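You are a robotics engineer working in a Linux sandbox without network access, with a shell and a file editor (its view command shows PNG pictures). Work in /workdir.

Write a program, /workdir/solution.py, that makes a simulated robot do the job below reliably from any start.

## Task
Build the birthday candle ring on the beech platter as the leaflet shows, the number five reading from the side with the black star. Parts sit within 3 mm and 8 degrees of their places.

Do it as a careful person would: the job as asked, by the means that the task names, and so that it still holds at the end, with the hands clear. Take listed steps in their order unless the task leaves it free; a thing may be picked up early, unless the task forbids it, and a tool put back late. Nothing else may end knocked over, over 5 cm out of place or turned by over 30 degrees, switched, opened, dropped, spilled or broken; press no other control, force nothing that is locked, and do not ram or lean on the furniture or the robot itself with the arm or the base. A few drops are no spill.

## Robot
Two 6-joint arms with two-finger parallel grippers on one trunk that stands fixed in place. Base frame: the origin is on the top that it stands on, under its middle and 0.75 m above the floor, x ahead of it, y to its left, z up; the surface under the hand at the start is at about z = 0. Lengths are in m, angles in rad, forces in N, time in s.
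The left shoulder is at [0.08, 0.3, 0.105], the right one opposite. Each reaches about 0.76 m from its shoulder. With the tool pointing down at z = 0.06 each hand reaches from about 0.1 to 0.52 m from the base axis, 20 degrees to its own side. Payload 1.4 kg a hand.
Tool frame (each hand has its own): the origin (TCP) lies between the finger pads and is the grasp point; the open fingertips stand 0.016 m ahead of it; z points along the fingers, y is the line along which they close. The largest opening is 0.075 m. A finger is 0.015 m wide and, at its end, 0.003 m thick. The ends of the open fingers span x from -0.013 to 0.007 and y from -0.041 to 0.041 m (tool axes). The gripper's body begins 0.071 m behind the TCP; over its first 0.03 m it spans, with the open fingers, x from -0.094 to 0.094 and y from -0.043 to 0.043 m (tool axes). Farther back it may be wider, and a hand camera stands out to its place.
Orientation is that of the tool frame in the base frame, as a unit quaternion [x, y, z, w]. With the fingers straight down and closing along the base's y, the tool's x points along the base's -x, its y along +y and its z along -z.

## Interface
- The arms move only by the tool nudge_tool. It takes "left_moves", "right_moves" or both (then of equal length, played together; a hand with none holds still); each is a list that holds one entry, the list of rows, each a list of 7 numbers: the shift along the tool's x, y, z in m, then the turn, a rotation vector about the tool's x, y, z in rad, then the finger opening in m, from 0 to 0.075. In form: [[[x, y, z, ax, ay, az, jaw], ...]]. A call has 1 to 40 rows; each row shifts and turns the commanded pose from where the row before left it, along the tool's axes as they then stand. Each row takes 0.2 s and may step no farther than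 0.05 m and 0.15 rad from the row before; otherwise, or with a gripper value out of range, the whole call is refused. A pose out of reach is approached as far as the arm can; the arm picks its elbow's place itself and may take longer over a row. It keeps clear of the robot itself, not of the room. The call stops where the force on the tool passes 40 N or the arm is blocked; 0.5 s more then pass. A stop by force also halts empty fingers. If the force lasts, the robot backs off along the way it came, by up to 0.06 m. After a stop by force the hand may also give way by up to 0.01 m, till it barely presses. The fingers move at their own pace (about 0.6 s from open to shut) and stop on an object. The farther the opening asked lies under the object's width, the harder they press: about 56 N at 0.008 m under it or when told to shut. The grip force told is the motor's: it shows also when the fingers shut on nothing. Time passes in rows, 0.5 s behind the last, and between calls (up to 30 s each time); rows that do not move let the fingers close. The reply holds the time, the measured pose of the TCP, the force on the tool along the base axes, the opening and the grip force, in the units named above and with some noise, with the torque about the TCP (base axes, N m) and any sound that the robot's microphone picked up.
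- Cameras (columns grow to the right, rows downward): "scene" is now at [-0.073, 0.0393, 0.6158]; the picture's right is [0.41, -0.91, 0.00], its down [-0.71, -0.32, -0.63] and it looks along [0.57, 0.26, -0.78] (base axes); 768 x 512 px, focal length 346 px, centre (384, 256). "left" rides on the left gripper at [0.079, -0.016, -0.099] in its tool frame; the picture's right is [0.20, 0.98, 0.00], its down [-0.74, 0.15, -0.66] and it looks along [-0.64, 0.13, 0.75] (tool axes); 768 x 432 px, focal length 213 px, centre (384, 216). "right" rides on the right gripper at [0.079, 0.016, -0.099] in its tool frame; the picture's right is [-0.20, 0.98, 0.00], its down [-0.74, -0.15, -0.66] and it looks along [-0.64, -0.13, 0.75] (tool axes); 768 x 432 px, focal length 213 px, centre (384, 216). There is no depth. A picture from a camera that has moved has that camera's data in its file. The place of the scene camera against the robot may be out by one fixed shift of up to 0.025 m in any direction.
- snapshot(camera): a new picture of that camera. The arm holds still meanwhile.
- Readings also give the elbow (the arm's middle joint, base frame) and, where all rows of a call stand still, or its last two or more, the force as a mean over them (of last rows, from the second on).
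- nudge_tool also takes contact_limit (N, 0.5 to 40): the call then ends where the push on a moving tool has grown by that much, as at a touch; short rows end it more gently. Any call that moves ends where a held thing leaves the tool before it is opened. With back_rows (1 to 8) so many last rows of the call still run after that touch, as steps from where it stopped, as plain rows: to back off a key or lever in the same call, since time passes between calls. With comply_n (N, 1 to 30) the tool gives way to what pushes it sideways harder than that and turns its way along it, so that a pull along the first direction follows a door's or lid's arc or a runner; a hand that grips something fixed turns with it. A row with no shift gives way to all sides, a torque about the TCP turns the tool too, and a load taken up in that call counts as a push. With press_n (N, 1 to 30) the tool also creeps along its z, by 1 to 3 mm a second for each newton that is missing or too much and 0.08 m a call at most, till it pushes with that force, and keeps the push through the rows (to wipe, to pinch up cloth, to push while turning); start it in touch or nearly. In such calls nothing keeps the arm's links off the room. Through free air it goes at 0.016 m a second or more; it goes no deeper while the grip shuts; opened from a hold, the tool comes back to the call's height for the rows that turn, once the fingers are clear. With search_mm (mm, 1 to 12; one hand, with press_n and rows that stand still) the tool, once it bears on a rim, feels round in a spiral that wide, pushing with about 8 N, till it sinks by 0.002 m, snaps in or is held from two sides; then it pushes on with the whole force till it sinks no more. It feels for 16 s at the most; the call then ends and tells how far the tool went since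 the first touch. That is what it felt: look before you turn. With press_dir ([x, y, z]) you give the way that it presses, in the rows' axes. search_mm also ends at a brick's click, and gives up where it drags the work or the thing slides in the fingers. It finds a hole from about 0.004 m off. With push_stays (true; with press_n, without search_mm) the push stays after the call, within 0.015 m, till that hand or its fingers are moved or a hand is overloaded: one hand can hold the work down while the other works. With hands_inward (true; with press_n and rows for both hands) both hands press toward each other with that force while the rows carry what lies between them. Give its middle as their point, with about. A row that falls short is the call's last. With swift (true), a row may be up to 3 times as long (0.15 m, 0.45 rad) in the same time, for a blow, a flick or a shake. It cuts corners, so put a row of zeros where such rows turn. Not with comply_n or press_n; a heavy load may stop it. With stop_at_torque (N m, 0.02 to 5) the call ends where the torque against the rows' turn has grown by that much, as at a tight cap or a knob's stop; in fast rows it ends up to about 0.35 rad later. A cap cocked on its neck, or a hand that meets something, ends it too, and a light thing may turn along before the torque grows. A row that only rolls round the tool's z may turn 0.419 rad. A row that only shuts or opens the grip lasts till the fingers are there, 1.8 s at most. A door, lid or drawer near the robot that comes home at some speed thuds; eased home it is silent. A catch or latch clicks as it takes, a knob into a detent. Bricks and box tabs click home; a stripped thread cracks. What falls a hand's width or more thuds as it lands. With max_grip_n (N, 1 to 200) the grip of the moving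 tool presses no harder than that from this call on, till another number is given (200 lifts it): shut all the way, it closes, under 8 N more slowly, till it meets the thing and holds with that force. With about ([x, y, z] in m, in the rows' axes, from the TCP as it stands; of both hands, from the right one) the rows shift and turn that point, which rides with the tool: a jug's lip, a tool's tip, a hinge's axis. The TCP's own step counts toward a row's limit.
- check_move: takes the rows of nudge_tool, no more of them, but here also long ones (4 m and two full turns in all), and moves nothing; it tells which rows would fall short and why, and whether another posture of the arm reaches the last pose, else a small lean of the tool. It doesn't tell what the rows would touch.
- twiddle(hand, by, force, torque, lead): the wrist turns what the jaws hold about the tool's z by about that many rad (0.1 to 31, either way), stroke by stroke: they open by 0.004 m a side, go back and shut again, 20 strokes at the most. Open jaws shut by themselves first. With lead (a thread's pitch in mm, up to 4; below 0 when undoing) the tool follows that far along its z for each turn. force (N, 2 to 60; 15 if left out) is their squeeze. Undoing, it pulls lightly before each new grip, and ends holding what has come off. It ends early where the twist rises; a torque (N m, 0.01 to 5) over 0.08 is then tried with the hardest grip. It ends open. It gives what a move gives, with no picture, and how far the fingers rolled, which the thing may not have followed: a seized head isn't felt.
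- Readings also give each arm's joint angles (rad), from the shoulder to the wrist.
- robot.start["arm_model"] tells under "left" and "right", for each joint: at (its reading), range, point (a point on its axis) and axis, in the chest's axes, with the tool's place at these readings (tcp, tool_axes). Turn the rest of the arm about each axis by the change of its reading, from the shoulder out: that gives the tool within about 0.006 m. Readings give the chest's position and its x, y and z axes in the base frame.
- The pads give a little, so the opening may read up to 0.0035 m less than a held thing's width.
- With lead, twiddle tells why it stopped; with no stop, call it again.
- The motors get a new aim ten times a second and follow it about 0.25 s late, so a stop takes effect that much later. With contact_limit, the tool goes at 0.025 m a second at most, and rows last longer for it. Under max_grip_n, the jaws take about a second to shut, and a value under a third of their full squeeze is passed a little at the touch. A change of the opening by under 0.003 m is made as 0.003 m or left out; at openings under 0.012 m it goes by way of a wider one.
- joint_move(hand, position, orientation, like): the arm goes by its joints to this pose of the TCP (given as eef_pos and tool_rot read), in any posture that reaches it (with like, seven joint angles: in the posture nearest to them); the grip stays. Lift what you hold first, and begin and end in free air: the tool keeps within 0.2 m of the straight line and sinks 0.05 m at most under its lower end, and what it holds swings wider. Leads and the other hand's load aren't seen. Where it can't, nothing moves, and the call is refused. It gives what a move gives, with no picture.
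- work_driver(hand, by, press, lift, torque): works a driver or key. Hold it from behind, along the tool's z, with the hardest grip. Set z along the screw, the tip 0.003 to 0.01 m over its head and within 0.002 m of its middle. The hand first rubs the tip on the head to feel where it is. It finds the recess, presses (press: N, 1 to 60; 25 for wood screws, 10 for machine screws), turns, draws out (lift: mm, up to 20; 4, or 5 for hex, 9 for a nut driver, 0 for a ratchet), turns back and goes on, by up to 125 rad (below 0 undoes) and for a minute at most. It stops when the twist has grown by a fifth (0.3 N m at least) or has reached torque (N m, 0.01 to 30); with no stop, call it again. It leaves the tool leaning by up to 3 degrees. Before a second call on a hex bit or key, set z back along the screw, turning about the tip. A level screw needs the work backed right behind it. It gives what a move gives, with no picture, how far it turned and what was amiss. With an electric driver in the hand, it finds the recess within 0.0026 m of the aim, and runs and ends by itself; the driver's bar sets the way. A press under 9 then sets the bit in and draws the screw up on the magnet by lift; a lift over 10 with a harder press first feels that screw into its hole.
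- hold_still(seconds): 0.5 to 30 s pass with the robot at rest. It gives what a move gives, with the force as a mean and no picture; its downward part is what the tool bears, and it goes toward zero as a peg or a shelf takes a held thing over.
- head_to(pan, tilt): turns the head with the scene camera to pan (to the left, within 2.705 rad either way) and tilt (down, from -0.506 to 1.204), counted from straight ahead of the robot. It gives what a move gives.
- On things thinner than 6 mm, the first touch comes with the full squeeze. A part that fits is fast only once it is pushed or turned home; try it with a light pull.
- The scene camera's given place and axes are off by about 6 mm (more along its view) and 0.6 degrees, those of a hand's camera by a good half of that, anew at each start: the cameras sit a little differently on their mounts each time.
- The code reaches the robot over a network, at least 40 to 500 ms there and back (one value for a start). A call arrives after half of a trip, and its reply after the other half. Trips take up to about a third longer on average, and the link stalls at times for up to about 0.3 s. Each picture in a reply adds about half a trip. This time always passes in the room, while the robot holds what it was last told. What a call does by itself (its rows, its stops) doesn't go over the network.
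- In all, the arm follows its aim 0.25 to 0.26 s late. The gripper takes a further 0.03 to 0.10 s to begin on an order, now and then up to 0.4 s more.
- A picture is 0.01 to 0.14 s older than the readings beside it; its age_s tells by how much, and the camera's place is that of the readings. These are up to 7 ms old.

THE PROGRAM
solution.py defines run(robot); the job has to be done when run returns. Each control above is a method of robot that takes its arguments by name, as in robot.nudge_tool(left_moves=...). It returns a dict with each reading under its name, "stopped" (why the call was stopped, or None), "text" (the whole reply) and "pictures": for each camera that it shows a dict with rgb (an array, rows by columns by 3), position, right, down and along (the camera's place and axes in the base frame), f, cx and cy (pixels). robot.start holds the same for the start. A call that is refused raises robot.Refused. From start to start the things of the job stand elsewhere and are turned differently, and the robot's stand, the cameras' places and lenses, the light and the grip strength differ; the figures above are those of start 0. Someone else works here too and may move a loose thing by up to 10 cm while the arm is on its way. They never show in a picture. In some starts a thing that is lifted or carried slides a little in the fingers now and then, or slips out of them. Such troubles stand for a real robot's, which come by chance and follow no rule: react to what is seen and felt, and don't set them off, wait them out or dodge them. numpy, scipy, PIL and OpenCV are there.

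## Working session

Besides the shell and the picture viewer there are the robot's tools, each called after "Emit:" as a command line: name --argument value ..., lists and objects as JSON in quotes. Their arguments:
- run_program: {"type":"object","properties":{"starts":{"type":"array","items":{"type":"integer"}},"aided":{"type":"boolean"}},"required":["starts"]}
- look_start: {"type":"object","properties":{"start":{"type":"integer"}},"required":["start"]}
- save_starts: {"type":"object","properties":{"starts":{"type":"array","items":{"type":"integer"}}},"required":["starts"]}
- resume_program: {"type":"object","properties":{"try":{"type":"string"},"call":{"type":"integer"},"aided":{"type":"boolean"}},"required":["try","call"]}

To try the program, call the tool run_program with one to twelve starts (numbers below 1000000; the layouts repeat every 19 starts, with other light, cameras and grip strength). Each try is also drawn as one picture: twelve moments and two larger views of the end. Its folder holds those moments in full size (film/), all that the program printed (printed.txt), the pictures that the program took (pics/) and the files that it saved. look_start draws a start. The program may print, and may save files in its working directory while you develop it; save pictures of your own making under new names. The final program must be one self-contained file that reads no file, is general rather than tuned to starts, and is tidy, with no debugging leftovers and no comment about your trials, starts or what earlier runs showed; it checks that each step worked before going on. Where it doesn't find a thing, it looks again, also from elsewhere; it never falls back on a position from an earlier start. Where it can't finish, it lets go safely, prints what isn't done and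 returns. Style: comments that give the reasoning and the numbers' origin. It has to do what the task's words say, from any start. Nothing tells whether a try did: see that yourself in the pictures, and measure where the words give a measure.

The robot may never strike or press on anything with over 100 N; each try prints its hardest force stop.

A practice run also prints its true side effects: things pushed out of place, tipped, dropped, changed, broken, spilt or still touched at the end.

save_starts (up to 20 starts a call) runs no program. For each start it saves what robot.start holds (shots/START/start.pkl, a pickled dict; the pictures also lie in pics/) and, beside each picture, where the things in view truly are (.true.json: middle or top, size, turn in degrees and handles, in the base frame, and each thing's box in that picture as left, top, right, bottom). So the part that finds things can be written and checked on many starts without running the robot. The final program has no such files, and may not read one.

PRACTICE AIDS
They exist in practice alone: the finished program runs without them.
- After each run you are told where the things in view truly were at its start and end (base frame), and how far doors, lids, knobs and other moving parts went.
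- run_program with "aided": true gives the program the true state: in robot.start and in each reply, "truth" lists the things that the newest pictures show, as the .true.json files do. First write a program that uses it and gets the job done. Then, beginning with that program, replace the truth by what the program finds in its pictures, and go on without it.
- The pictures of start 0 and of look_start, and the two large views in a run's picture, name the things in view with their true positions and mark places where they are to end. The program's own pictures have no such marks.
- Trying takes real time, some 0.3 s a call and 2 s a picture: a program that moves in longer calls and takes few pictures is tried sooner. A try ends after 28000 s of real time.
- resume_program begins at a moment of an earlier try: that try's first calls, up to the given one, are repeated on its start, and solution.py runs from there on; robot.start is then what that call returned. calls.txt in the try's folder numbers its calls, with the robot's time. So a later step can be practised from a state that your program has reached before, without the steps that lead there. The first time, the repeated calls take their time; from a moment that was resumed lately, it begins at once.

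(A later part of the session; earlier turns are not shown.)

```bash
cd /workdir; ls; wc -l src/*; cat src/10_kin.py src/20_shapes.py
```

```text
cache
dev
pics
runs
shots
solution.py
src
start0
v
  163 src/10_kin.py
  193 src/20_shapes.py
  224 src/30_models.py
  207 src/40_vision.py
  227 src/45_finding.py
   72 src/50_calibration.py
  136 src/60_arm.py
  169 src/65_cell.py
  129 src/70_planning.py
 1520 total
import cv2
import numpy as np
from scipy.spatial import ConvexHull
from scipy.spatial.transform import Rotation

MM = 1e-3
DEG = np.pi / 180
UP = np.array([0.0, 0.0, 1.0])
HANDS = ("left", "right")


# ======================================================================================
# Poses: 4x4 matrices, alone or in stacks
# ======================================================================================

def pose(position=(0, 0, 0), rotation=np.eye(3)):
    position, rotation = np.asarray(position, float), np.asarray(rotation, float)
    T = np.zeros(np.broadcast_shapes(position.shape[:-1], rotation.shape[:-2]) + (4, 4))
    T[..., :3, :3], T[..., :3, 3], T[..., 3, 3] = rotation, position, 1
    return T


def turn(axis, angle):
    """Rotation matrices about coordinate axis 0, 1 or 2."""
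    angle = np.asarray(angle, float)
    i, j = (axis + 1) % 3, (axis + 2) % 3
    R = np.zeros(angle.shape + (3, 3))
    R[..., axis, axis] = 1
    R[..., i, i] = R[..., j, j] = np.cos(angle)
    R[..., j, i] = np.sin(angle)
    R[..., i, j] = -np.sin(angle)
    return R


def level(x=0.0, y=0.0, z=0.0, yaw=0.0):
    return pose((x, y, z), turn(2, yaw))


def inv(T):
    Rt = np.swapaxes(T[..., :3, :3], -1, -2)
    return pose(-(Rt @ T[..., :3, 3:])[..., 0], Rt)


def apply(T, points):
    return points @ np.swapaxes(T[..., :3, :3], -1, -2) + (T[:3, 3] if T.ndim == 2 else T[..., None, :3, 3])


def rotvec(R):
    return Rotation.from_matrix(R).as_rotvec()


def tilt_of(T):
    """The angle between a pose's z axis and the vertical."""
    return np.arccos(np.clip(T[..., 2, 2], -1, 1))


def nudged(T, step):
    """T shifted by step[:3] and turned about its own origin by step[3:], in the outer frame's axes."""
    return pose(T[:3, 3] + step[:3], Rotation.from_rotvec(step[3:]).as_matrix() @ T[:3, :3])


def step_to(A, B):
    """The step for which nudged(A, step) is B."""
    return np.r_[B[:3, 3] - A[:3, 3], rotvec(B[:3, :3] @ A[:3, :3].T)]


def shifted(T, shift):
    return pose(T[..., :3, 3] + shift, T[..., :3, :3])


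def yaw_of(T):
    return np.arctan2(T[..., 1, 0], T[..., 0, 0])


def wrap(angle):
    return (angle + np.pi) % (2 * np.pi) - np.pi


def unit(v):
    return v / np.maximum(np.linalg.norm(v, axis=-1, keepdims=True), 1e-12)


def size(v):
    return np.linalg.norm(v, axis=-1)


# ======================================================================================
# The arm's kinematics. All figures are read off robot.start["arm_model"]. The six joints
# are counted so that both arms share one set of formulas: swing, shoulder, elbow, wrist
# pitch, wrist lean (0 = in the arm's plane) and roll.
# ======================================================================================

ARM_BASE = {"left": np.array([0.06, 0.3, 0.105]), "right": np.array([0.06, -0.3, 0.105])}
SHOULDER_OUT, UPPER_ARM, FOREARM, FOREARM_BEND, WRIST = 0.02, 0.264, 0.25224, -0.2402, 0.074
TOOL_FROM_WRIST = np.array([0.044, 0.0, 0.1663])
FINGERS_DOWN = np.diag([-1.0, 1.0, -1.0])
JOINT_MIN = np.array([-2.58, -1.535, 0.035, -1.535, -1.535, -2.059])
JOINT_MAX = np.array([2.58, 2.059, 3.054, 1.535, 1.535, 2.059])


def tool_axes(yaw, pitch=0.0, lean=0.0):
    """Fingers down with the camera looking along yaw; pitch tips the fingers that way, lean to the side."""
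    return turn(2, yaw) @ turn(1, -np.asarray(pitch)) @ turn(0, lean) @ FINGERS_DOWN


def arm_frames(hand, q):
    """Frames of the six links, each with its origin on its joint's axis, then the tool's frame."""
    q = np.moveaxis(np.asarray(q), -1, 0)
    swing = pose(ARM_BASE[hand], turn(2, q[0]))
    upper = swing @ pose((SHOULDER_OUT, 0, 0), turn(1, q[1]))
    fore = upper @ pose((0, 0, UPPER_ARM), turn(1, q[2] + FOREARM_BEND))
    pitch = fore @ pose((0, 0, FOREARM), turn(1, q[3] - FOREARM_BEND - np.pi))
    lean = pitch @ pose((0, 0, -WRIST), turn(0, q[4]))
    roll = lean @ pose((0, 0, 0), turn(2, q[5]))
    return swing, upper, fore, pitch, lean, roll, roll @ pose(FINGERS_DOWN @ TOOL_FROM_WRIST, FINGERS_DOWN)


def tool_pose(hand, q):
    return arm_frames(hand, q)[-1]


def joint_room(q):
    """How far (rad) joint angles stay inside their limits; < 0: out of reach. A nearly straight elbow
    can't follow small moves, so it has to stay bent by 0.25 rad."""
    return np.minimum(np.minimum(q - JOINT_MIN, JOINT_MAX - q).min(-1), q[..., 2] + FOREARM_BEND - 0.25)


def joints_for(hand, T):
    """Elbow-up joint angles for tool poses; with a straight elbow where they are too far away."""
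    R = T[..., :3, :3] @ FINGERS_DOWN
    centre = T[..., :3, 3] - T[..., :3, :3] @ TOOL_FROM_WRIST - ARM_BASE[hand]
    swing = np.arctan2(centre[..., 1], centre[..., 0])
    R = turn(2, -swing) @ R
    lean = -np.arcsin(np.clip(R[..., 1, 2], -1, 1))
    pitch = np.arctan2(R[..., 0, 2], R[..., 2, 2])
    roll = np.arctan2(R[..., 1, 0], R[..., 1, 1])
    out = np.hypot(centre[..., 0], centre[..., 1]) - SHOULDER_OUT + WRIST * np.sin(pitch)
    high = centre[..., 2] + WRIST * np.cos(pitch)
    cos_bend = (out ** 2 + high ** 2 - UPPER_ARM ** 2 - FOREARM ** 2) / (2 * UPPER_ARM * FOREARM)
    bend = np.arccos(np.clip(cos_bend, -1, 1))
    shoulder = np.arctan2(out, high) - np.arctan2(FOREARM * np.sin(bend), UPPER_ARM + FOREARM * np.cos(bend))
    elbow = bend - FOREARM_BEND
    return np.stack([swing, shoulder, elbow, pitch + np.pi - shoulder - elbow, lean, roll], -1)


def read_pose(reply, hand):
    return pose(reply[hand + "_eef_pos"], Rotation.from_quat(reply[hand + "_tool_rot"]).as_matrix())


def rows_along(poses, jaws):
    """The rows of nudge_tool that lead from each pose to the next."""
    rows = []
    for A, B, jaw in zip(poses, poses[1:], np.broadcast_to(jaws, len(poses) - 1)):
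        D = inv(A) @ B
        rows.append([float(v) for v in (*D[:3, 3], *rotvec(D[:3, :3]), jaw)])
    return rows


def straight(A, B, max_shift=0.03, max_turn=0.12):
    """Poses on the straight way from A to B, both included."""
    step = step_to(A, B)
    count = int(max(1, np.ceil(size(step[:3]) / max_shift), np.ceil(size(step[3:]) / max_turn)))
    return [nudged(A, step * k / count) for k in range(count + 1)]


# ======================================================================================
# Shapes. Every solid is a union of prisms (flat outlines pulled along their z). One
# distance map per outline serves for hiding edges, for silhouettes and for clearances.
# ======================================================================================

def circle(radius, x=0.0, y=0.0, start=0.0, end=360.0):
    count = int(max(40, 1.2 * radius) * abs(end - start) / 360) + 1
    a = np.radians(np.linspace(start, end, count, endpoint=abs(end - start) < 360))
    return np.c_[x + radius * np.cos(a), y + radius * np.sin(a)]


def box(x0, x1, y0, y1):
    return np.array([[x0, y0], [x1, y0], [x1, y1], [x0, y1]], float)


def along_loop(loop, spacing):
    """Evenly spaced points round a closed outline, and the number of the side that each lies on."""
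    sides = np.roll(loop, -1, 0) - loop
    ends = np.cumsum(size(sides))
    run = np.arange(spacing / 2, ends[-1], spacing)
    k = np.searchsorted(ends, run)
    return loop[k] + sides[k] + unit(sides[k]) * (run - ends[k])[:, None], k


class Prism:
    """Outline, holes and heights are given in mm. Edges are left out ("sharp": of top, sides
    and bottom) where the real thing is chamfered or where nothing can be seen of them."""

    MARGIN = 0.02

    def __init__(self, outline, z0, z1, paint="wood", holes=(), frame=np.eye(4), sharp="top sides bottom"):
        self.loops = [self._wound(np.array(outline) * MM, 1)] + [self._wound(np.array(h) * MM, -1) for h in holes]
        self.low = np.r_[self.loops[0].min(0), z0 * MM]
        self.high = np.r_[self.loops[0].max(0), z1 * MM]
        self.paint, self.frame, self.to_local, self.sharp = paint, frame, inv(frame), sharp
        self.box = np.sort(apply(frame, np.array([self.low, self.high])), 0)
        self.cell = 0.25 * MM if (self.high - self.low).max() < 0.25 else 0.5 * MM
        self.corner = self.low[:2] - self.MARGIN
        inside = np.zeros(np.ceil((self.high[:2] + self.MARGIN - self.corner) / self.cell).astype(int)[::-1], np.uint8)
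        cv2.fillPoly(inside, [np.round((p - self.corner) / self.cell * 16).astype(np.int32) for p in self.loops], 1, shift=4)
        away, deep = (cv2.distanceTransform(m, cv2.DIST_L2, 5) for m in (1 - inside, inside))
        self.map = (away - deep + inside) * np.float32(self.cell)

    @staticmethod
    def _wound(loop, sense):
        following = np.roll(loop, -1, 0)
        area = (loop[:, 0] * following[:, 1] - loop[:, 1] * following[:, 0]).sum()
        return loop if area * sense > 0 else loop[::-1]

    def outline_distance(self, p):
        cells = (p[..., :2] - self.corner) / self.cell
        clipped = np.clip(cells, 0, np.array(self.map.shape[::-1]) - 1)
        index = (clipped + 0.5).astype(int)
        return self.map[index[..., 1], index[..., 0]] + np.abs(cells - clipped).max(-1) * self.cell

    def distance(self, points):
        p = apply(self.to_local, points)
        a, b = self.outline_distance(p), np.maximum(self.low[2] - p[..., 2], p[..., 2] - self.high[2])
        return np.where((a > 0) & (b > 0), np.hypot(a, b), np.maximum(a, b))

    def blocks(self, eye, points, skin):
        """Which of the lines from the eye to the points run deeper than skin through the prism."""
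        eye, ways = apply(self.to_local, eye), apply(self.to_local, points)
        ways -= eye
        ways[np.abs(ways) < 1e-9] = 1e-9
        t0, t1 = (self.low + skin - eye) / ways, (self.high - skin - eye) / ways
        enter, leave = np.maximum(np.minimum(t0, t1).max(1), 0), np.minimum(np.maximum(t0, t1).min(1), 1)
        hit = (enter < leave) & (self.high[2] - self.low[2] > 2 * skin)
        if hit.any():
            t = enter[hit, None] + (leave - enter)[hit, None] * np.linspace(0, 1, 14)
            hit[hit] = self.outline_distance(eye + t[..., None] * ways[hit, None]).min(1) < -skin
        return hit

    def skin(self, spacing):
        """Points all over the surface."""
        rims = [along_loop(loop, spacing)[0] for loop in self.loops] + [self.loops[0][::len(self.loops[0]) // 16 + 1]]
        grid = np.mgrid[self.low[0]:self.high[0]:spacing, self.low[1]:self.high[1]:spacing].reshape(2, -1).T
        heights = np.linspace(self.low[2], self.high[2], int((self.high[2] - self.low[2]) / spacing) + 2)
        layers = [(np.vstack(rims), heights), (grid[self.outline_distance(grid) < 0], heights[[0, -1]])]
        return apply(self.frame, np.vstack([np.c_[flat, np.full(len(flat), z)] for flat, zs in layers for z in zs]))

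    def edges(self, spacing):
        """Rows of: point, direction, the normals of the two faces that meet there, 1 if they meet at a corner."""
        rows = []

        def add(points, direction, first, second, corner):
            columns = np.broadcast_arrays(points, direction, first, second)
            rows.append(np.c_[np.hstack(columns), np.full(len(points), corner)])

        z0, z1 = self.low[2], self.high[2]
        for loop in self.loops:
            along = unit(np.c_[np.roll(loop, -1, 0) - loop, np.zeros(len(loop))])
            outward = np.cross(along, UP)
            flat, k = along_loop(loop, spacing)
            points = np.c_[flat, np.zeros(len(k))]
            if "top" in self.sharp:
                add(points + z1 * UP, along[k], UP, outward[k], 1)
            if "bottom" in self.sharp:
                add(points + z0 * UP, along[k], -UP, outward[k], 1)
            heights = np.arange(z0 + spacing / 2, z1, spacing)[:, None]
            for k, bend in enumerate(np.cross(np.roll(along, 1, 0), along)[:, 2]):
                if "sides" in self.sharp and bend > 0 and len(heights):
                    add(np.r_[loop[k], 0] + heights * UP, UP, outward[k - 1], outward[k], bend > 0.65)
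        rows = np.vstack(rows) if rows else np.zeros((0, 13))
        rows[:, :12] = (rows[:, :12].reshape(-1, 3) @ self.frame[:3, :3].T).reshape(-1, 12)
        rows[:, :3] += self.frame[:3, 3]
        return rows


class Cone(Prism):
    """A candle's tip. Its edges are the cone's; as a solid it counts as a thin core."""

    def __init__(self, radius, z0, z1, paint):
        super().__init__(circle(radius / 4), z0, z1, paint)
        self.foot = np.insert(circle(radius), 2, z0, axis=1) * MM

    def edges(self, spacing):
        ways = self.high * UP - self.foot
        normals = unit(np.cross(ways, np.roll(ways, -1, 0)))
        return np.vstack([np.c_[self.foot + t * ways, unit(ways), np.roll(normals, 1, 0), normals, 0 * ways[:, 0]]
                          for t in np.linspace(0.1, 0.65, 6)])


class Shape:
    def __init__(self, prisms, spacing=1 * MM):
        self.prisms = prisms
        rows = []
        for prism in prisms:
            edges = prism.edges(spacing)
            probe = edges[:, :3] + 0.3 * MM * (edges[:, 6:9] + edges[:, 9:12])
            for other in prisms:  # an edge inside a neighbour, or flush with it, doesn't show
                if other is not prism:
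                    keep = other.distance(probe) > 0.38 * MM
                    edges, probe = edges[keep], probe[keep]
            rows.append(edges)
        rows = np.vstack(rows)
        self.points, self.directions, self.first, self.second = (rows[:, k:k + 3] for k in (0, 3, 6, 9))
        self.corner = rows[:, 12] > 0
        self.low, self.high = np.min([p.box[0] for p in prisms], 0), np.max([p.box[1] for p in prisms], 0)
        self.middle, self.radius = (self.low + self.high) / 2, size(self.high - self.low) / 2

    def distance(self, points, far=1.0):
        """Distances from the surface (negative inside); those over `far` are not worked out."""
        distances = np.full(len(points), far)
        for prism in self.prisms:
            near = ((points > prism.box[0] - far) & (points < prism.box[1] + far)).all(1)
            distances[near] = np.minimum(distances[near], prism.distance(points[near]))
        return distances

    def blocks(self, eye, points, skin=0.35 * MM):
        ways = unit(points - eye)
        near = np.flatnonzero(size(np.cross(self.middle - eye, ways)) < self.radius + abs(skin))
        hidden = np.zeros(len(points), bool)
        for prism in self.prisms:
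            if len(near):
                hit = prism.blocks(eye, points[near], skin)
                hidden[near[hit]] = True
                near = near[~hit]
        return hidden


class Hull:
    """A convex solid through the given corners (mm)."""

    def __init__(self, corners):
        self.planes = np.unique(ConvexHull(np.array(corners) * MM).equations.round(6), axis=0)

    def blocks(self, eye, points, margin):
        outside = self.planes[:, :3] @ eye + self.planes[:, 3] - margin
        rates = (points - eye) @ self.planes[:, :3].T
        crossing = -outside / np.where(np.abs(rates) < 1e-9, 1e-9, rates)
        enter, leave = np.where(rates < 0, crossing, 0).max(1), np.where(rates >= 0, crossing, 1).min(1)
        return enter < np.minimum(leave, 1)


class Body:
    """A shape that stands somewhere."""

    def __init__(self, shape, T):
        self.shape, self.pose = shape, T

    @property
    def middle(self):
        return apply(self.pose, self.shape.middle)

    def distance(self, points, far=1.0):
        return self.shape.distance(apply(inv(self.pose), points), far)

    def blocks(self, eye, points):
        to_local = inv(self.pose)
        return self.shape.blocks(apply(to_local, eye), apply(to_local, points))
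```

```bash
cd /workdir; cat src/30_models.py
```

```text
# ======================================================================================
# The kit and its parts. Sizes (mm) were measured by fitting these models to hand-camera
# pictures from many sides. The program works in the kit's frame: origin on the table
# under the platter's middle, x away from the black star, y to the left, z up.
# ======================================================================================

BOARD_TOP, PLATTER_TOP, SLOT_TOP, PEG_TOP, QUARTER_THICK = 11.0, 27.5, 41.0, 33.9, 17.7
RING_RADIUS = 83.1      # pegs below and holes above share this circle, 45 degrees apart
QUARTER_OUT = 76.0      # a quarter's own origin lies this far from its arc's centre, under its centroid
STEM = 10.5             # cups and figures stand on round stems of this length


def on_ring(degrees, radius=RING_RADIUS):
    return radius * np.cos(degrees * DEG), radius * np.sin(degrees * DEG)


def slot_frame(x, y, z0, z1):
    return Prism(box(-11.5, 11.5, -21.5, 21.5) + (x, y), z0, z1, holes=[box(-5.1, 5.1, -15.2, 15.2) + (x, y)],
                 sharp="top sides")


def rack(outline, top, holes, radius):
    return Prism(outline, BOARD_TOP, top, holes=[circle(radius, *hole) for hole in holes], sharp="top sides")


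CUP_RACK, CANDLE_RACK = [(-110, 102 + 54 * k) for k in range(5)], [(-66, -140 - 44 * k) for k in range(5)]
FIGURE_RACK, FIVE_RACK = [(-132, -170 - 73 * k) for k in range(3)], [(-132, -95)]
STAR = np.array([on_ring(36 * k, 5.2 if k % 2 else 12.5) for k in range(10)]) + (-41.3, 0)
KIT = Body(Shape([
    Prism(box(-159.8, 139.3, -339.6, 339.6), 0, BOARD_TOP),
    Prism(circle(110), BOARD_TOP, PLATTER_TOP, sharp="top"),
    Prism(STAR, PLATTER_TOP - 0.2, PLATTER_TOP + 0.2, sharp="top"),
    slot_frame(0, 0, PLATTER_TOP, SLOT_TOP),
    slot_frame(*FIVE_RACK[0], BOARD_TOP, 24),
    rack(box(-124.8, -95.3, 85.1, 334.7), 21.3, CUP_RACK, 8.1),
    rack(box(-78.8, -53.4, -331, -125.4), 26.8, CANDLE_RACK, 7.2),
    rack(box(-146.8, -117.4, -332.6, -153.5), 21, FIGURE_RACK, 8.1),
    *[Prism(circle(7.9, *on_ring(22.5 + 45 * k)), PLATTER_TOP, PEG_TOP, sharp="top") for k in range(8)],
], spacing=1.5 * MM), np.eye(4))

# Flat figures are drawn as seen from the front (the star's side): u to the right, v up.
UPRIGHT = pose(rotation=[[0, 0, -1], [-1, 0, 0], [0, 1, 0]])
ACROSS_FACES, ACROSS_SIDES = turn(2, 90 * DEG), np.eye(3)   # frames whose y is the fingers' closing line
ON_BACK, ON_FRONT, ON_HEAD = turn(1, 90 * DEG), turn(1, -90 * DEG), turn(1, 180 * DEG)


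def mirrored(half):
    half = np.array(half, float)
    return np.r_[half, (half * (-1, 1))[half[:, 0] > 0][::-1]]


def flat(outline, thickness, paint="wood"):
    return Prism(outline, -thickness / 2, thickness / 2, paint, frame=UPRIGHT)


class Kind:
    """One kind of part. Its own z points up when it is in place, with the origin in its foot.
    rests: how it can stand or lie on a flat top, the upright way first.
    grips: where the pads may take it: (point in mm, frame whose y they close along, width in mm, cost).
    rack: the holes (mm) that are meant to hold it on the board.
    turns: in how many steps of a full turn about z it looks the same (24 stands for round)."""

    def __init__(self, name, paint, prisms, rests, grips, turns, rack=()):
        self.name, self.paint, self.shape, self.grips, self.turns = name, paint, Shape(prisms), grips, turns
        self.spins = pose(rotation=turn(2, np.arange(turns) * 2 * np.pi / turns))
        self.skin = np.vstack([prism.skin(3 * MM) for prism in prisms])
        points = np.random.default_rng(0).uniform(self.shape.low, self.shape.high, (4000, 3))
        depth = np.min([prism.distance(points) for prism in prisms if prism.paint == paint], 0)
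        self.core = points[depth < -1.5 * MM][:80]   # well inside the painted volume
        self.rests = [self.resting(R) for R in rests]
        self.leanings = [self.resting(turn(1, a * DEG)) for a in range(15, 180 if turns > 1 else 360, 15)]
        self.seats = [level(x * MM, y * MM, BOARD_TOP * MM) for x, y in rack]

    def resting(self, R):
        """The pose with this attitude that has the middle over the origin and the lowest point at z = 0."""
        return pose((*-(R @ self.shape.middle)[:2], -(self.skin @ R[2]).min()), R)


def quarter(paint):
    arcs = np.r_[circle(100, -QUARTER_OUT, 0, -44.4, 44.4), circle(66.1, -QUARTER_OUT, 0, 44.4, -44.4)]
    holes = [circle(7.9, *np.subtract(on_ring(a), (QUARTER_OUT, 0))) for a in (-22.5, 22.5)]
    grips = [((*np.subtract(on_ring(a, 83), (QUARTER_OUT, 0)), 10), turn(2, (90 + a) * DEG), 34, abs(a) / 20)
             for a in (0, -12, 12)]
    return Kind(paint + " quarter", paint, [Prism(arcs, 0, QUARTER_THICK, paint, holes)], [np.eye(3)], grips, 1)


def figure(name, paint, outline, thickness, widest):
    prisms = [flat(outline, thickness, paint), Prism(circle(11), STEM, 14), Prism(circle(7.1), 0, STEM)]
    grips = [((0, 0, 27), ACROSS_FACES, thickness, 0), ((0, 0, 36), ACROSS_FACES, thickness, 0.3),
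             ((0, 0, widest[0]), ACROSS_SIDES, widest[1], 3)]
    return Kind(name, paint, prisms, [np.eye(3), turn(1, 97 * DEG)], grips, 2, FIGURE_RACK)   # the collar props it


PETALS = np.array([(13.1 + 6.6 * abs(np.cos(3 * a))) * np.array([np.sin(a), np.cos(a)]) + (0, 30.5)
                   for a in np.arange(-160, 161, 5) * DEG])
DIGIT = np.r_[[(-14.6, 44.5), (-14.6, 77.9), (15.8, 77.9), (15.8, 68.4), (-5.4, 68.4)],
              circle(18.8, -0.9, 37.2, 103, -154), circle(9.1, -0.9, 37.2, -154, 125)]

RED, YELLOW, BLUE, GREEN = QUARTERS = [quarter(paint) for paint in ("red", "yellow", "blue", "green")]
HEART = figure("heart", "pink", mirrored([(2, 14), (11.2, 23.8), (17, 29.5), (19.5, 34.8), (20.1, 37.5), (18.7, 42.1),
                                          (14.9, 45.7), (11.1, 46.9), (6.8, 46.7), (3.2, 44.4), (0, 39.8)]), 12, (37, 40))
TREE = figure("tree", "teal", mirrored([(18.5, 14.7), (6.7, 27.5), (13.5, 27.5), (3.9, 39.5), (8.5, 39.5), (0, 52.2)]),
              11.7, (16, 37))
FLOWER = figure("flower", "orange", np.r_[PETALS, [(5, 14), (-5, 14)]], 11.5, (40, 35))
FIVE = Kind("five", "purple",
            [flat(DIGIT, 11.7, "purple"), flat(box(-19, 19, 13.7, 19.9), 13.7), flat(box(-14.5, 14.5, 0, 13.7), 9)],
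            [np.eye(3), ON_BACK, ON_FRONT],
            [((0, 0, 48), ACROSS_FACES, 11.7, 0), ((0, 0, 54), ACROSS_FACES, 11.7, 0.3),
             ((0, -0.6, 73), ACROSS_SIDES, 30.4, 3), ((0, 0, 18), ACROSS_SIDES, 38, 3.5)], 1, FIVE_RACK)
CUP = Kind("cup", "brass", [Prism(circle(12), STEM, 26.2, "brass", [circle(6.5)]), Prism(circle(7.1), 0, STEM, "brass")],
           [np.eye(3), ON_BACK, ON_HEAD], [((0, 0, 19.5), ACROSS_SIDES, 24, 0)], 24, CUP_RACK)
CANDLE = Kind("candle", "wax", [Prism(circle(6.1), 0, 64.5, "wax", sharp="sides bottom"), Cone(6.1, 64.5, 72.5, "wax")],
              [np.eye(3), ON_BACK], [((0, 0, 38), ACROSS_SIDES, 12, 0), ((0, 0, 54), ACROSS_SIDES, 12, 0.4)], 24,
              CANDLE_RACK)


class Part(Body):
    def __init__(self, kind, T):
        super().__init__(kind.shape, T)
        self.kind, self.place = kind, None   # place: the Place that it has been put in


class Place:
    """Where the leaflet puts a part: at `seat` on the part in the place `on`, or on the platter.
    depth: how far the part sinks from the first touch of the rims until it is home."""

    def __init__(self, name, kind, seat, depth, on=None):
        self.name, self.kind, self.seat, self.depth, self.on, self.part = name, kind, seat, depth * MM, on, None

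    @property
    def pose(self):
        if self.on is None:
            return self.seat
        return pose(apply(self.on.part.pose, self.seat[:3, 3]))   # figures stand parallel to the five


BORE = 12.0   # how deep a candle goes into its cup


def leaflet_steps():
    """The places in the order of the leaflet's steps 2 to 7; step 1 is the bare platter. Angles count
    to the left from the side opposite the star."""
    ring = {a: Place(kind.name, kind, level(*np.multiply(on_ring(a, QUARTER_OUT), MM), PLATTER_TOP * MM, a * DEG),
                     PEG_TOP - PLATTER_TOP) for kind, a in ((RED, 45), (YELLOW, -45), (BLUE, 135), (GREEN, -135))}

    def hole(kind, a):
        middle = min(ring, key=lambda b: abs(a - b))
        x, y = on_ring(a - middle)
        return Place(f"{kind.name} at {a} degrees", kind, pose(np.array([x - QUARTER_OUT, y, QUARTER_THICK - STEM]) * MM),
                     STEM, ring[middle])

    five = Place("five", FIVE, level(z=PLATTER_TOP * MM), SLOT_TOP - PLATTER_TOP)
    cups = [hole(CUP, a) for a in (22.5, -22.5, 67.5, -67.5, -157.5)]
    figures = [hole(FLOWER, 157.5), hole(TREE, -112.5), hole(HEART, 112.5)]
    candles = [Place("candle in the " + cup.name, CANDLE, level(z=CUP.shape.high[2] - BORE * MM), BORE, cup) for cup in cups]
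    return [*ring.values(), five, *cups, *figures, *candles]


# ======================================================================================
# The hand and the arm as solids, measured from the cameras' pictures of each other.
# ======================================================================================

OPEN = 0.075
MOUNT = {"left": pose(np.array([79.06, -16.47, -100.0]) * MM, Rotation.from_rotvec([-0.5997, -0.4871, 1.3038]).as_matrix()),
         "right": pose(np.array([79.12, 16.33, -98.6]) * MM, Rotation.from_rotvec([-0.5142, -0.6323, 1.6894]).as_matrix())}

# A finger is a wedge with a flat front. Sections across it (tool axes, mm): z, x of its back, thickness.
FINGER_FRONT = 6.7
FINGER = np.array([(15.9, -4.7, 2.55), (0, -18.5, 5.3), (-11, -28.5, 7.3), (-38, -53.3, 18.6), (-45, -70, 24),
                   (-52, -90, 28), (-72, -97, 28)])
FINGER_HULLS = [Hull([(x, w, z) for z, back, thick in FINGER[k:k + 2] for x in (FINGER_FRONT, back) for w in (0, thick)])
                for k in range(len(FINGER) - 1)]
PALM_HULL = Hull([(x, y, z) for x in (-97, 13) for y in (-47, 47) for z in (-57, -190)])


def finger_balls():
    """Rows of x, y, z, radius on the finger at +y, less than a candle's width apart. The radius is the
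    room that the finger needs: 2 mm at the tip, more higher up, where a lean of the hand tells more."""
    balls = []
    for z in (15.9, 11, 5, -2, -10, -19, -28, -38, -46, -54, -66):
        back, thick = (np.interp(-z, -FINGER[:, 0], FINGER[:, k]) for k in (1, 2))
        balls += [(x, w, z, 2 + 0.06 * (15.9 - z)) for w in np.linspace(0, thick, 2 + (thick > 15))
                  for x in np.linspace(back, FINGER_FRONT, int((FINGER_FRONT - back) / (9 - z / 5)) + 2)]
    return np.array(balls) * MM


FINGER_BALLS = finger_balls()
PALM_BALLS = np.array([(x, y, -80, 28) for x in (-77, -44, -11) for y in (-26, 0, 26)]          # rails
                      + [(-44, 0, z, 38) for z in (-115, -145, -175)]                           # motors
                      + [(x, 0, -114, 18) for x in (10, 35, 60)]) * MM                          # camera stalk


def ball_row(start, end, radius):
    centres = np.linspace(start, end, int(size(np.subtract(end, start)) / 35) + 2)
    return np.c_[centres, np.full(len(centres), radius)] * MM


# Balls in the frames of arm_frames: column, upper arm, forearm and wrist.
LINK_BALLS = [ball_row((0, 0, -85), (0, 0, -50), 38),
              np.r_[ball_row((0, 0, 0), (0, 0, 25), 44), ball_row((0, 0, 70), (0, 0, 220), 32)],
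              np.r_[ball_row((0, 0, 0), (-60, 0, 10), 48), ball_row((-47, 0, 60), (-9, 0, 215), 35)],
              np.r_[ball_row((0, 0, 0), (0, 0, -25), 42), ball_row((55, 0, -74), (0, 0, -74), 42)]]
POLE = Shape([Prism(circle(65, -10, 0), 0, 700)], spacing=0.02)   # the head's, in the base frame


def hand_balls(hand, jaw):
    """Rows of x, y, z, radius in the tool's frame."""
    finger = FINGER_BALLS + (0, jaw / 2, 0, 0)
    camera = np.r_[MOUNT[hand][:3, 3] + (0.01, 0, -0.011), 0.025]
    return np.vstack([finger, finger * (1, -1, 1, 1), PALM_BALLS, camera])


def moved_balls(T, balls):
    centres = apply(T, balls[:, :3])
    return np.concatenate([centres, np.broadcast_to(balls[:, 3:], centres.shape[:-1] + (1,))], -1)


def pair_clearance(a, b):
    """The least gap between two sets of balls; the first may be a stack of sets."""
    squares = (a[..., :3] ** 2).sum(-1)[..., None] + (b[..., :3] ** 2).sum(-1)[..., None, :]
    squares = squares - 2 * a[..., :3] @ np.swapaxes(b[..., :3], -1, -2)
    return (np.sqrt(np.maximum(squares, 0)) - a[..., 3:] - b[..., None, :, 3]).min((-1, -2))
```

```bash
cd /workdir; cat src/50_calibration.py src/60_arm.py
```

```text
# ======================================================================================
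# Calibration. The motors' readings are off by a fixed angle in each joint and by a sag
# that grows with the joint's load, and each camera sits a little off on its mount. Every
# picture of the kit shows where the camera truly is, and a Kalman filter learns the rest.
# ======================================================================================

LINK_MASSES = [(1, 1.4, (0, 0, 0.13)), (2, 1.0, (0, 0, 0.13)), (3, 0.45, (0, 0, -0.05)), (4, 0.4, (0, 0, 0)),
               (5, 0.7, (0, 0, -0.07))]   # frame, kg, centre: rough, as the filter scales the sag anyway


def joint_loads(hand, q):
    """The torque (N m) of gravity about each joint."""
    frames, loads = arm_frames(hand, q), np.zeros(np.shape(q))
    for link, mass, centre in LINK_MASSES:
        point = frames[link][..., :3, :3] @ centre + frames[link][..., :3, 3]
        for joint in range(1, min(link, 4) + 1):
            lever, axis = point - frames[joint][..., :3, 3], frames[joint][..., :3, 0 if joint == 4 else 1]
            loads[..., joint] += 9.81 * mass * (lever[..., 0] * axis[..., 1] - lever[..., 1] * axis[..., 0])
    return loads


class Calibration:
    """State: the arm's base in the kit's frame (x, y, z, yaw), six joint offsets, six sags (rad for
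    each N m) and the step of the camera from its nominal mount."""

    def __init__(self, hand, base):
        sag = np.array([0, 0.05, 0.13, 0.5, 0.6, 0]) * DEG
        self.hand, self.state = hand, np.r_[base[:2, 3], 0, yaw_of(base), np.zeros(6), sag, np.zeros(6)]
        # Standard deviations after the data sheet: wrists off by some degrees, cameras by some mm.
        self.covariance = np.diag(np.r_[15 * MM, 15 * MM, 2 * MM, np.array([1, 0.7, 0.7, 0.7, 3, 3, 3]) * DEG,
                                        0.6 * sag + 1e-6, [3.5 * MM] * 3, [0.3 * DEG] * 3] ** 2)

    def base(self):
        return level(*self.state[:4])

    def mount(self):
        return nudged(MOUNT[self.hand], self.state[16:])

    def joint_errors(self, q):
        return self.state[4:10] + self.state[10:16] * joint_loads(self.hand, q)

    def frames(self, q):
        """Where links and tool truly are, in the kit's frame, when the joints read q."""
        return [self.base() @ frame for frame in arm_frames(self.hand, q + self.joint_errors(q))]

    def joints(self, T):
        """The readings at which the tool truly is at T."""
        true = joints_for(self.hand, inv(self.base()) @ T)
        return true - self.joint_errors(true - self.state[4:10])

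    def room(self, q):
        """The limits hold for the readings and for the true angles alike."""
        return np.minimum(joint_room(q), joint_room(q + self.joint_errors(q)) + 0.03)

    def camera(self, q):
        return self.frames(q)[-1] @ self.mount()

    def expect(self, model):
        """A pose that follows from the state, and its steps for each unit of the state."""
        now, state, columns = model(), self.state, []
        for change in np.eye(len(state)) * 1e-5:
            self.state = state + change
            columns.append(step_to(now, model()) / 1e-5)
        self.state = state
        return now, np.array(columns).T

    def learn(self, expected, rates, measured, noise):
        gain = self.covariance @ rates.T @ np.linalg.inv(rates @ self.covariance @ rates.T + noise)
        self.state = self.state + gain @ step_to(expected, measured)
        self.covariance = self.covariance - gain @ rates @ self.covariance


# ======================================================================================
# Moving an arm
# ======================================================================================

class Trouble(Exception):
    """A step didn't go as planned; the part is looked for and tried again."""


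FAR = 0.02              # more room than this is as good as any
ROOM_ON_THE_WAY = 0.012  # the tool trails its command, which cuts corners by about this much
JOINT_SPARE = 0.05      # rad that plans keep from the limits, for corrections
PARKED = {"left": np.array([1.6, -0.25, 1.5, 1.48, 0, 0]), "right": np.array([-1.6, -0.25, 1.5, 1.48, 0, 0])}


class Arm:
    """Every move is reckoned from the pose that was last read. The command differs from that by no more
    than friction holds back (1 to 2 mm), so errors don't add up, whatever a stop has done to the command."""

    def __init__(self, cell, hand):
        self.cell, self.hand, self.calibration = cell, hand, Calibration(hand, np.eye(4))
        self.jaw, self.held, self.grip = OPEN, None, None   # grip: the held part's pose in the tool's frame
        self.trim = np.zeros(6)   # what the last picture showed beyond the calibration; holds nearby only
        self.pictures = 0

    def read(self, reply):
        self.q = joints_for(self.hand, read_pose(reply, self.hand))
        self.gap, self.force = reply[self.hand + "_finger_gap"], np.array(reply[self.hand + "_contact_force"])

    @property
    def other(self):
        return self.cell.arms[self is self.cell.arms[0]]

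    @property
    def tool(self):
        return nudged(self.calibration.frames(self.q)[-1], self.trim)

    def joints(self, T):
        return self.calibration.joints(T)

    def balls(self, q, jaw, load=None):
        """The links' balls and the hand's, with those of a load (given in the tool's frame), at joint angles q."""
        frames, hand = self.calibration.frames(q), hand_balls(self.hand, jaw)
        links = [moved_balls(frame, balls) for frame, balls in zip(frames, LINK_BALLS)]
        return links, moved_balls(frames[-1], hand if load is None else np.r_[load, hand])

    def load(self):
        if self.held:
            points = apply(self.grip, self.held.kind.skin[::12])
            return np.c_[points, np.full(len(points), 1 * MM)]

    def clearance(self, q, jaw, bodies, load=None, other=None):
        """The room that is left at each row of joint angles; other: the other arm's joint angles."""
        links, hand = self.balls(q, jaw, load)
        moving = np.concatenate([links[2], links[3], hand], 1)
        coarse = np.concatenate([hand[:, :-len(PALM_BALLS) - 1:10], hand[:, -len(PALM_BALLS) - 1:]], 1)
        others, other_hand = self.other.balls(self.other.q if other is None else other, self.other.jaw)
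        others = np.vstack([*others, other_hand[::10], other_hand[-len(PALM_BALLS) - 1:]])
        return np.min([self.cell.clearance(moving, bodies),
                       pair_clearance(coarse, np.concatenate(links[:2], 1)) + 0.005,
                       pair_clearance(np.concatenate([*links[1:], coarse], 1), others) - 0.01], axis=0)

    def send(self, poses, **options):
        """Runs through poses as the robot reads them, from where the tool is. Returns why it stopped, if it did."""
        rows = rows_along([tool_pose(self.hand, self.q), *poses], self.jaw)
        for k in range(0, len(rows), 40):
            reply = self.cell.call("nudge_tool", **{self.hand + "_moves": [rows[k:k + 40]]}, **options)
            if reply["stopped"]:
                return reply["stopped"]

    def set_jaw(self, opening, **options):
        self.jaw = float(np.clip(opening, 0, OPEN))
        self.send([tool_pose(self.hand, self.q)] * 3, **options)

    def slide(self, T, pace=0.012, **options):
        """Straight to the true pose T, at `pace` metres a row."""
        goal = self.joints(nudged(T, -self.trim))
        if joint_room(goal) < 0.005:
            raise Trouble("out of reach")
        return self.send(straight(tool_pose(self.hand, self.q), tool_pose(self.hand, goal), pace, 0.08)[1:], **options)

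    def settle(self, T, within=0.5 * MM, point=np.zeros(3)):
        """Brings the tool to T, correcting for friction until `point` (in its frame) is where it should be."""
        for _ in range(5):
            if size((apply(T, point) - apply(self.tool, point)) * (1, 1, 0.5)) < within \
                    and size(step_to(self.tool, T)[3:]) < 1 * DEG:
                return
            if self.slide(T):
                raise Trouble("the hand met something")

    def raised(self, q, lift):
        """Joint angles with the tool higher up; where the wrist can't keep it as steep, it tips outward."""
        up = joints_for(self.hand, shifted(tool_pose(self.hand, q), lift * UP))
        return np.clip(up, JOINT_MIN + JOINT_SPARE, JOINT_MAX - JOINT_SPARE) if lift else q

    def path(self, stops, pace):
        """Joint angles on straight lines between the stops, close enough for rows of nudge_tool."""
        legs = []
        for a, b in zip(stops, stops[1:]):
            poses = tool_pose(self.hand, np.linspace(a, b, 9))
            steps = np.array([step_to(A, B) for A, B in zip(poses, poses[1:])])
            count = 8 * max(size(steps[:, :3]).max() / pace, size(steps[:, 3:]).max() / (4 * pace))
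            legs.append(np.linspace(a, b, int(count) + 2)[1:])
        return np.vstack(legs)

    def route(self, goal):
        """Stops on a free way to the goal: the lowest arc that is clear, else a detour by a random posture."""
        bodies, load, rng = self.cell.obstacles(), self.load(), np.random.default_rng(0)
        ends = self.clearance(np.array([self.q, goal]), self.jaw, bodies, load) - 1 * MM
        lifts = sorted(((a, b) for a in (0, 0.025, 0.05, 0.08, 0.12) for b in (0, 0.025, 0.05, 0.08, 0.12)), key=sum)
        for k in range(len(lifts) + 120):
            a, b = lifts[k] if k < len(lifts) else rng.uniform(0, 0.1, 2)
            vias = [self.raised(self.q, a), self.raised(goal, b)]
            if k >= len(lifts):
                middle = (self.q + goal + PARKED[self.hand] * (0, 2, 2, 2, 0, 0)) / (2, 4, 4, 4, 4, 2)
                vias.insert(1, np.clip(middle + rng.normal(0, 0.3, 6), JOINT_MIN + 0.1, JOINT_MAX - 0.1))
            stops = [self.q, *vias, goal]
            path = self.path(stops, 0.012)
            tips = tool_pose(self.hand, path)[:, :3, 3]
            # Next to the ends there may be little room, but it has to grow on the way.
            needed = np.minimum(ends[0] + 0.12 * size(tips - tips[0]), ends[1] + 0.12 * size(tips - tips[-1]))
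            if joint_room(np.array(vias)).min() > 0 and \
                    (self.clearance(path, self.jaw, bodies, load) >= np.minimum(needed, ROOM_ON_THE_WAY)).all():
                return stops
        raise Trouble("no free way")

    def travel(self, goal):
        if np.abs(goal - self.q).max() < 0.02:
            return
        stops = self.route(goal)
        self.trim = np.zeros(6)
        stopped = self.send(tool_pose(self.hand, self.path(stops, 0.024)))
        miss = step_to(tool_pose(self.hand, self.q), tool_pose(self.hand, goal))
        if stopped or size(miss[:3]) > 0.015 or size(miss[3:]) > 5 * DEG:
            raise Trouble(f"the {self.hand} arm didn't get there ({stopped})")
```

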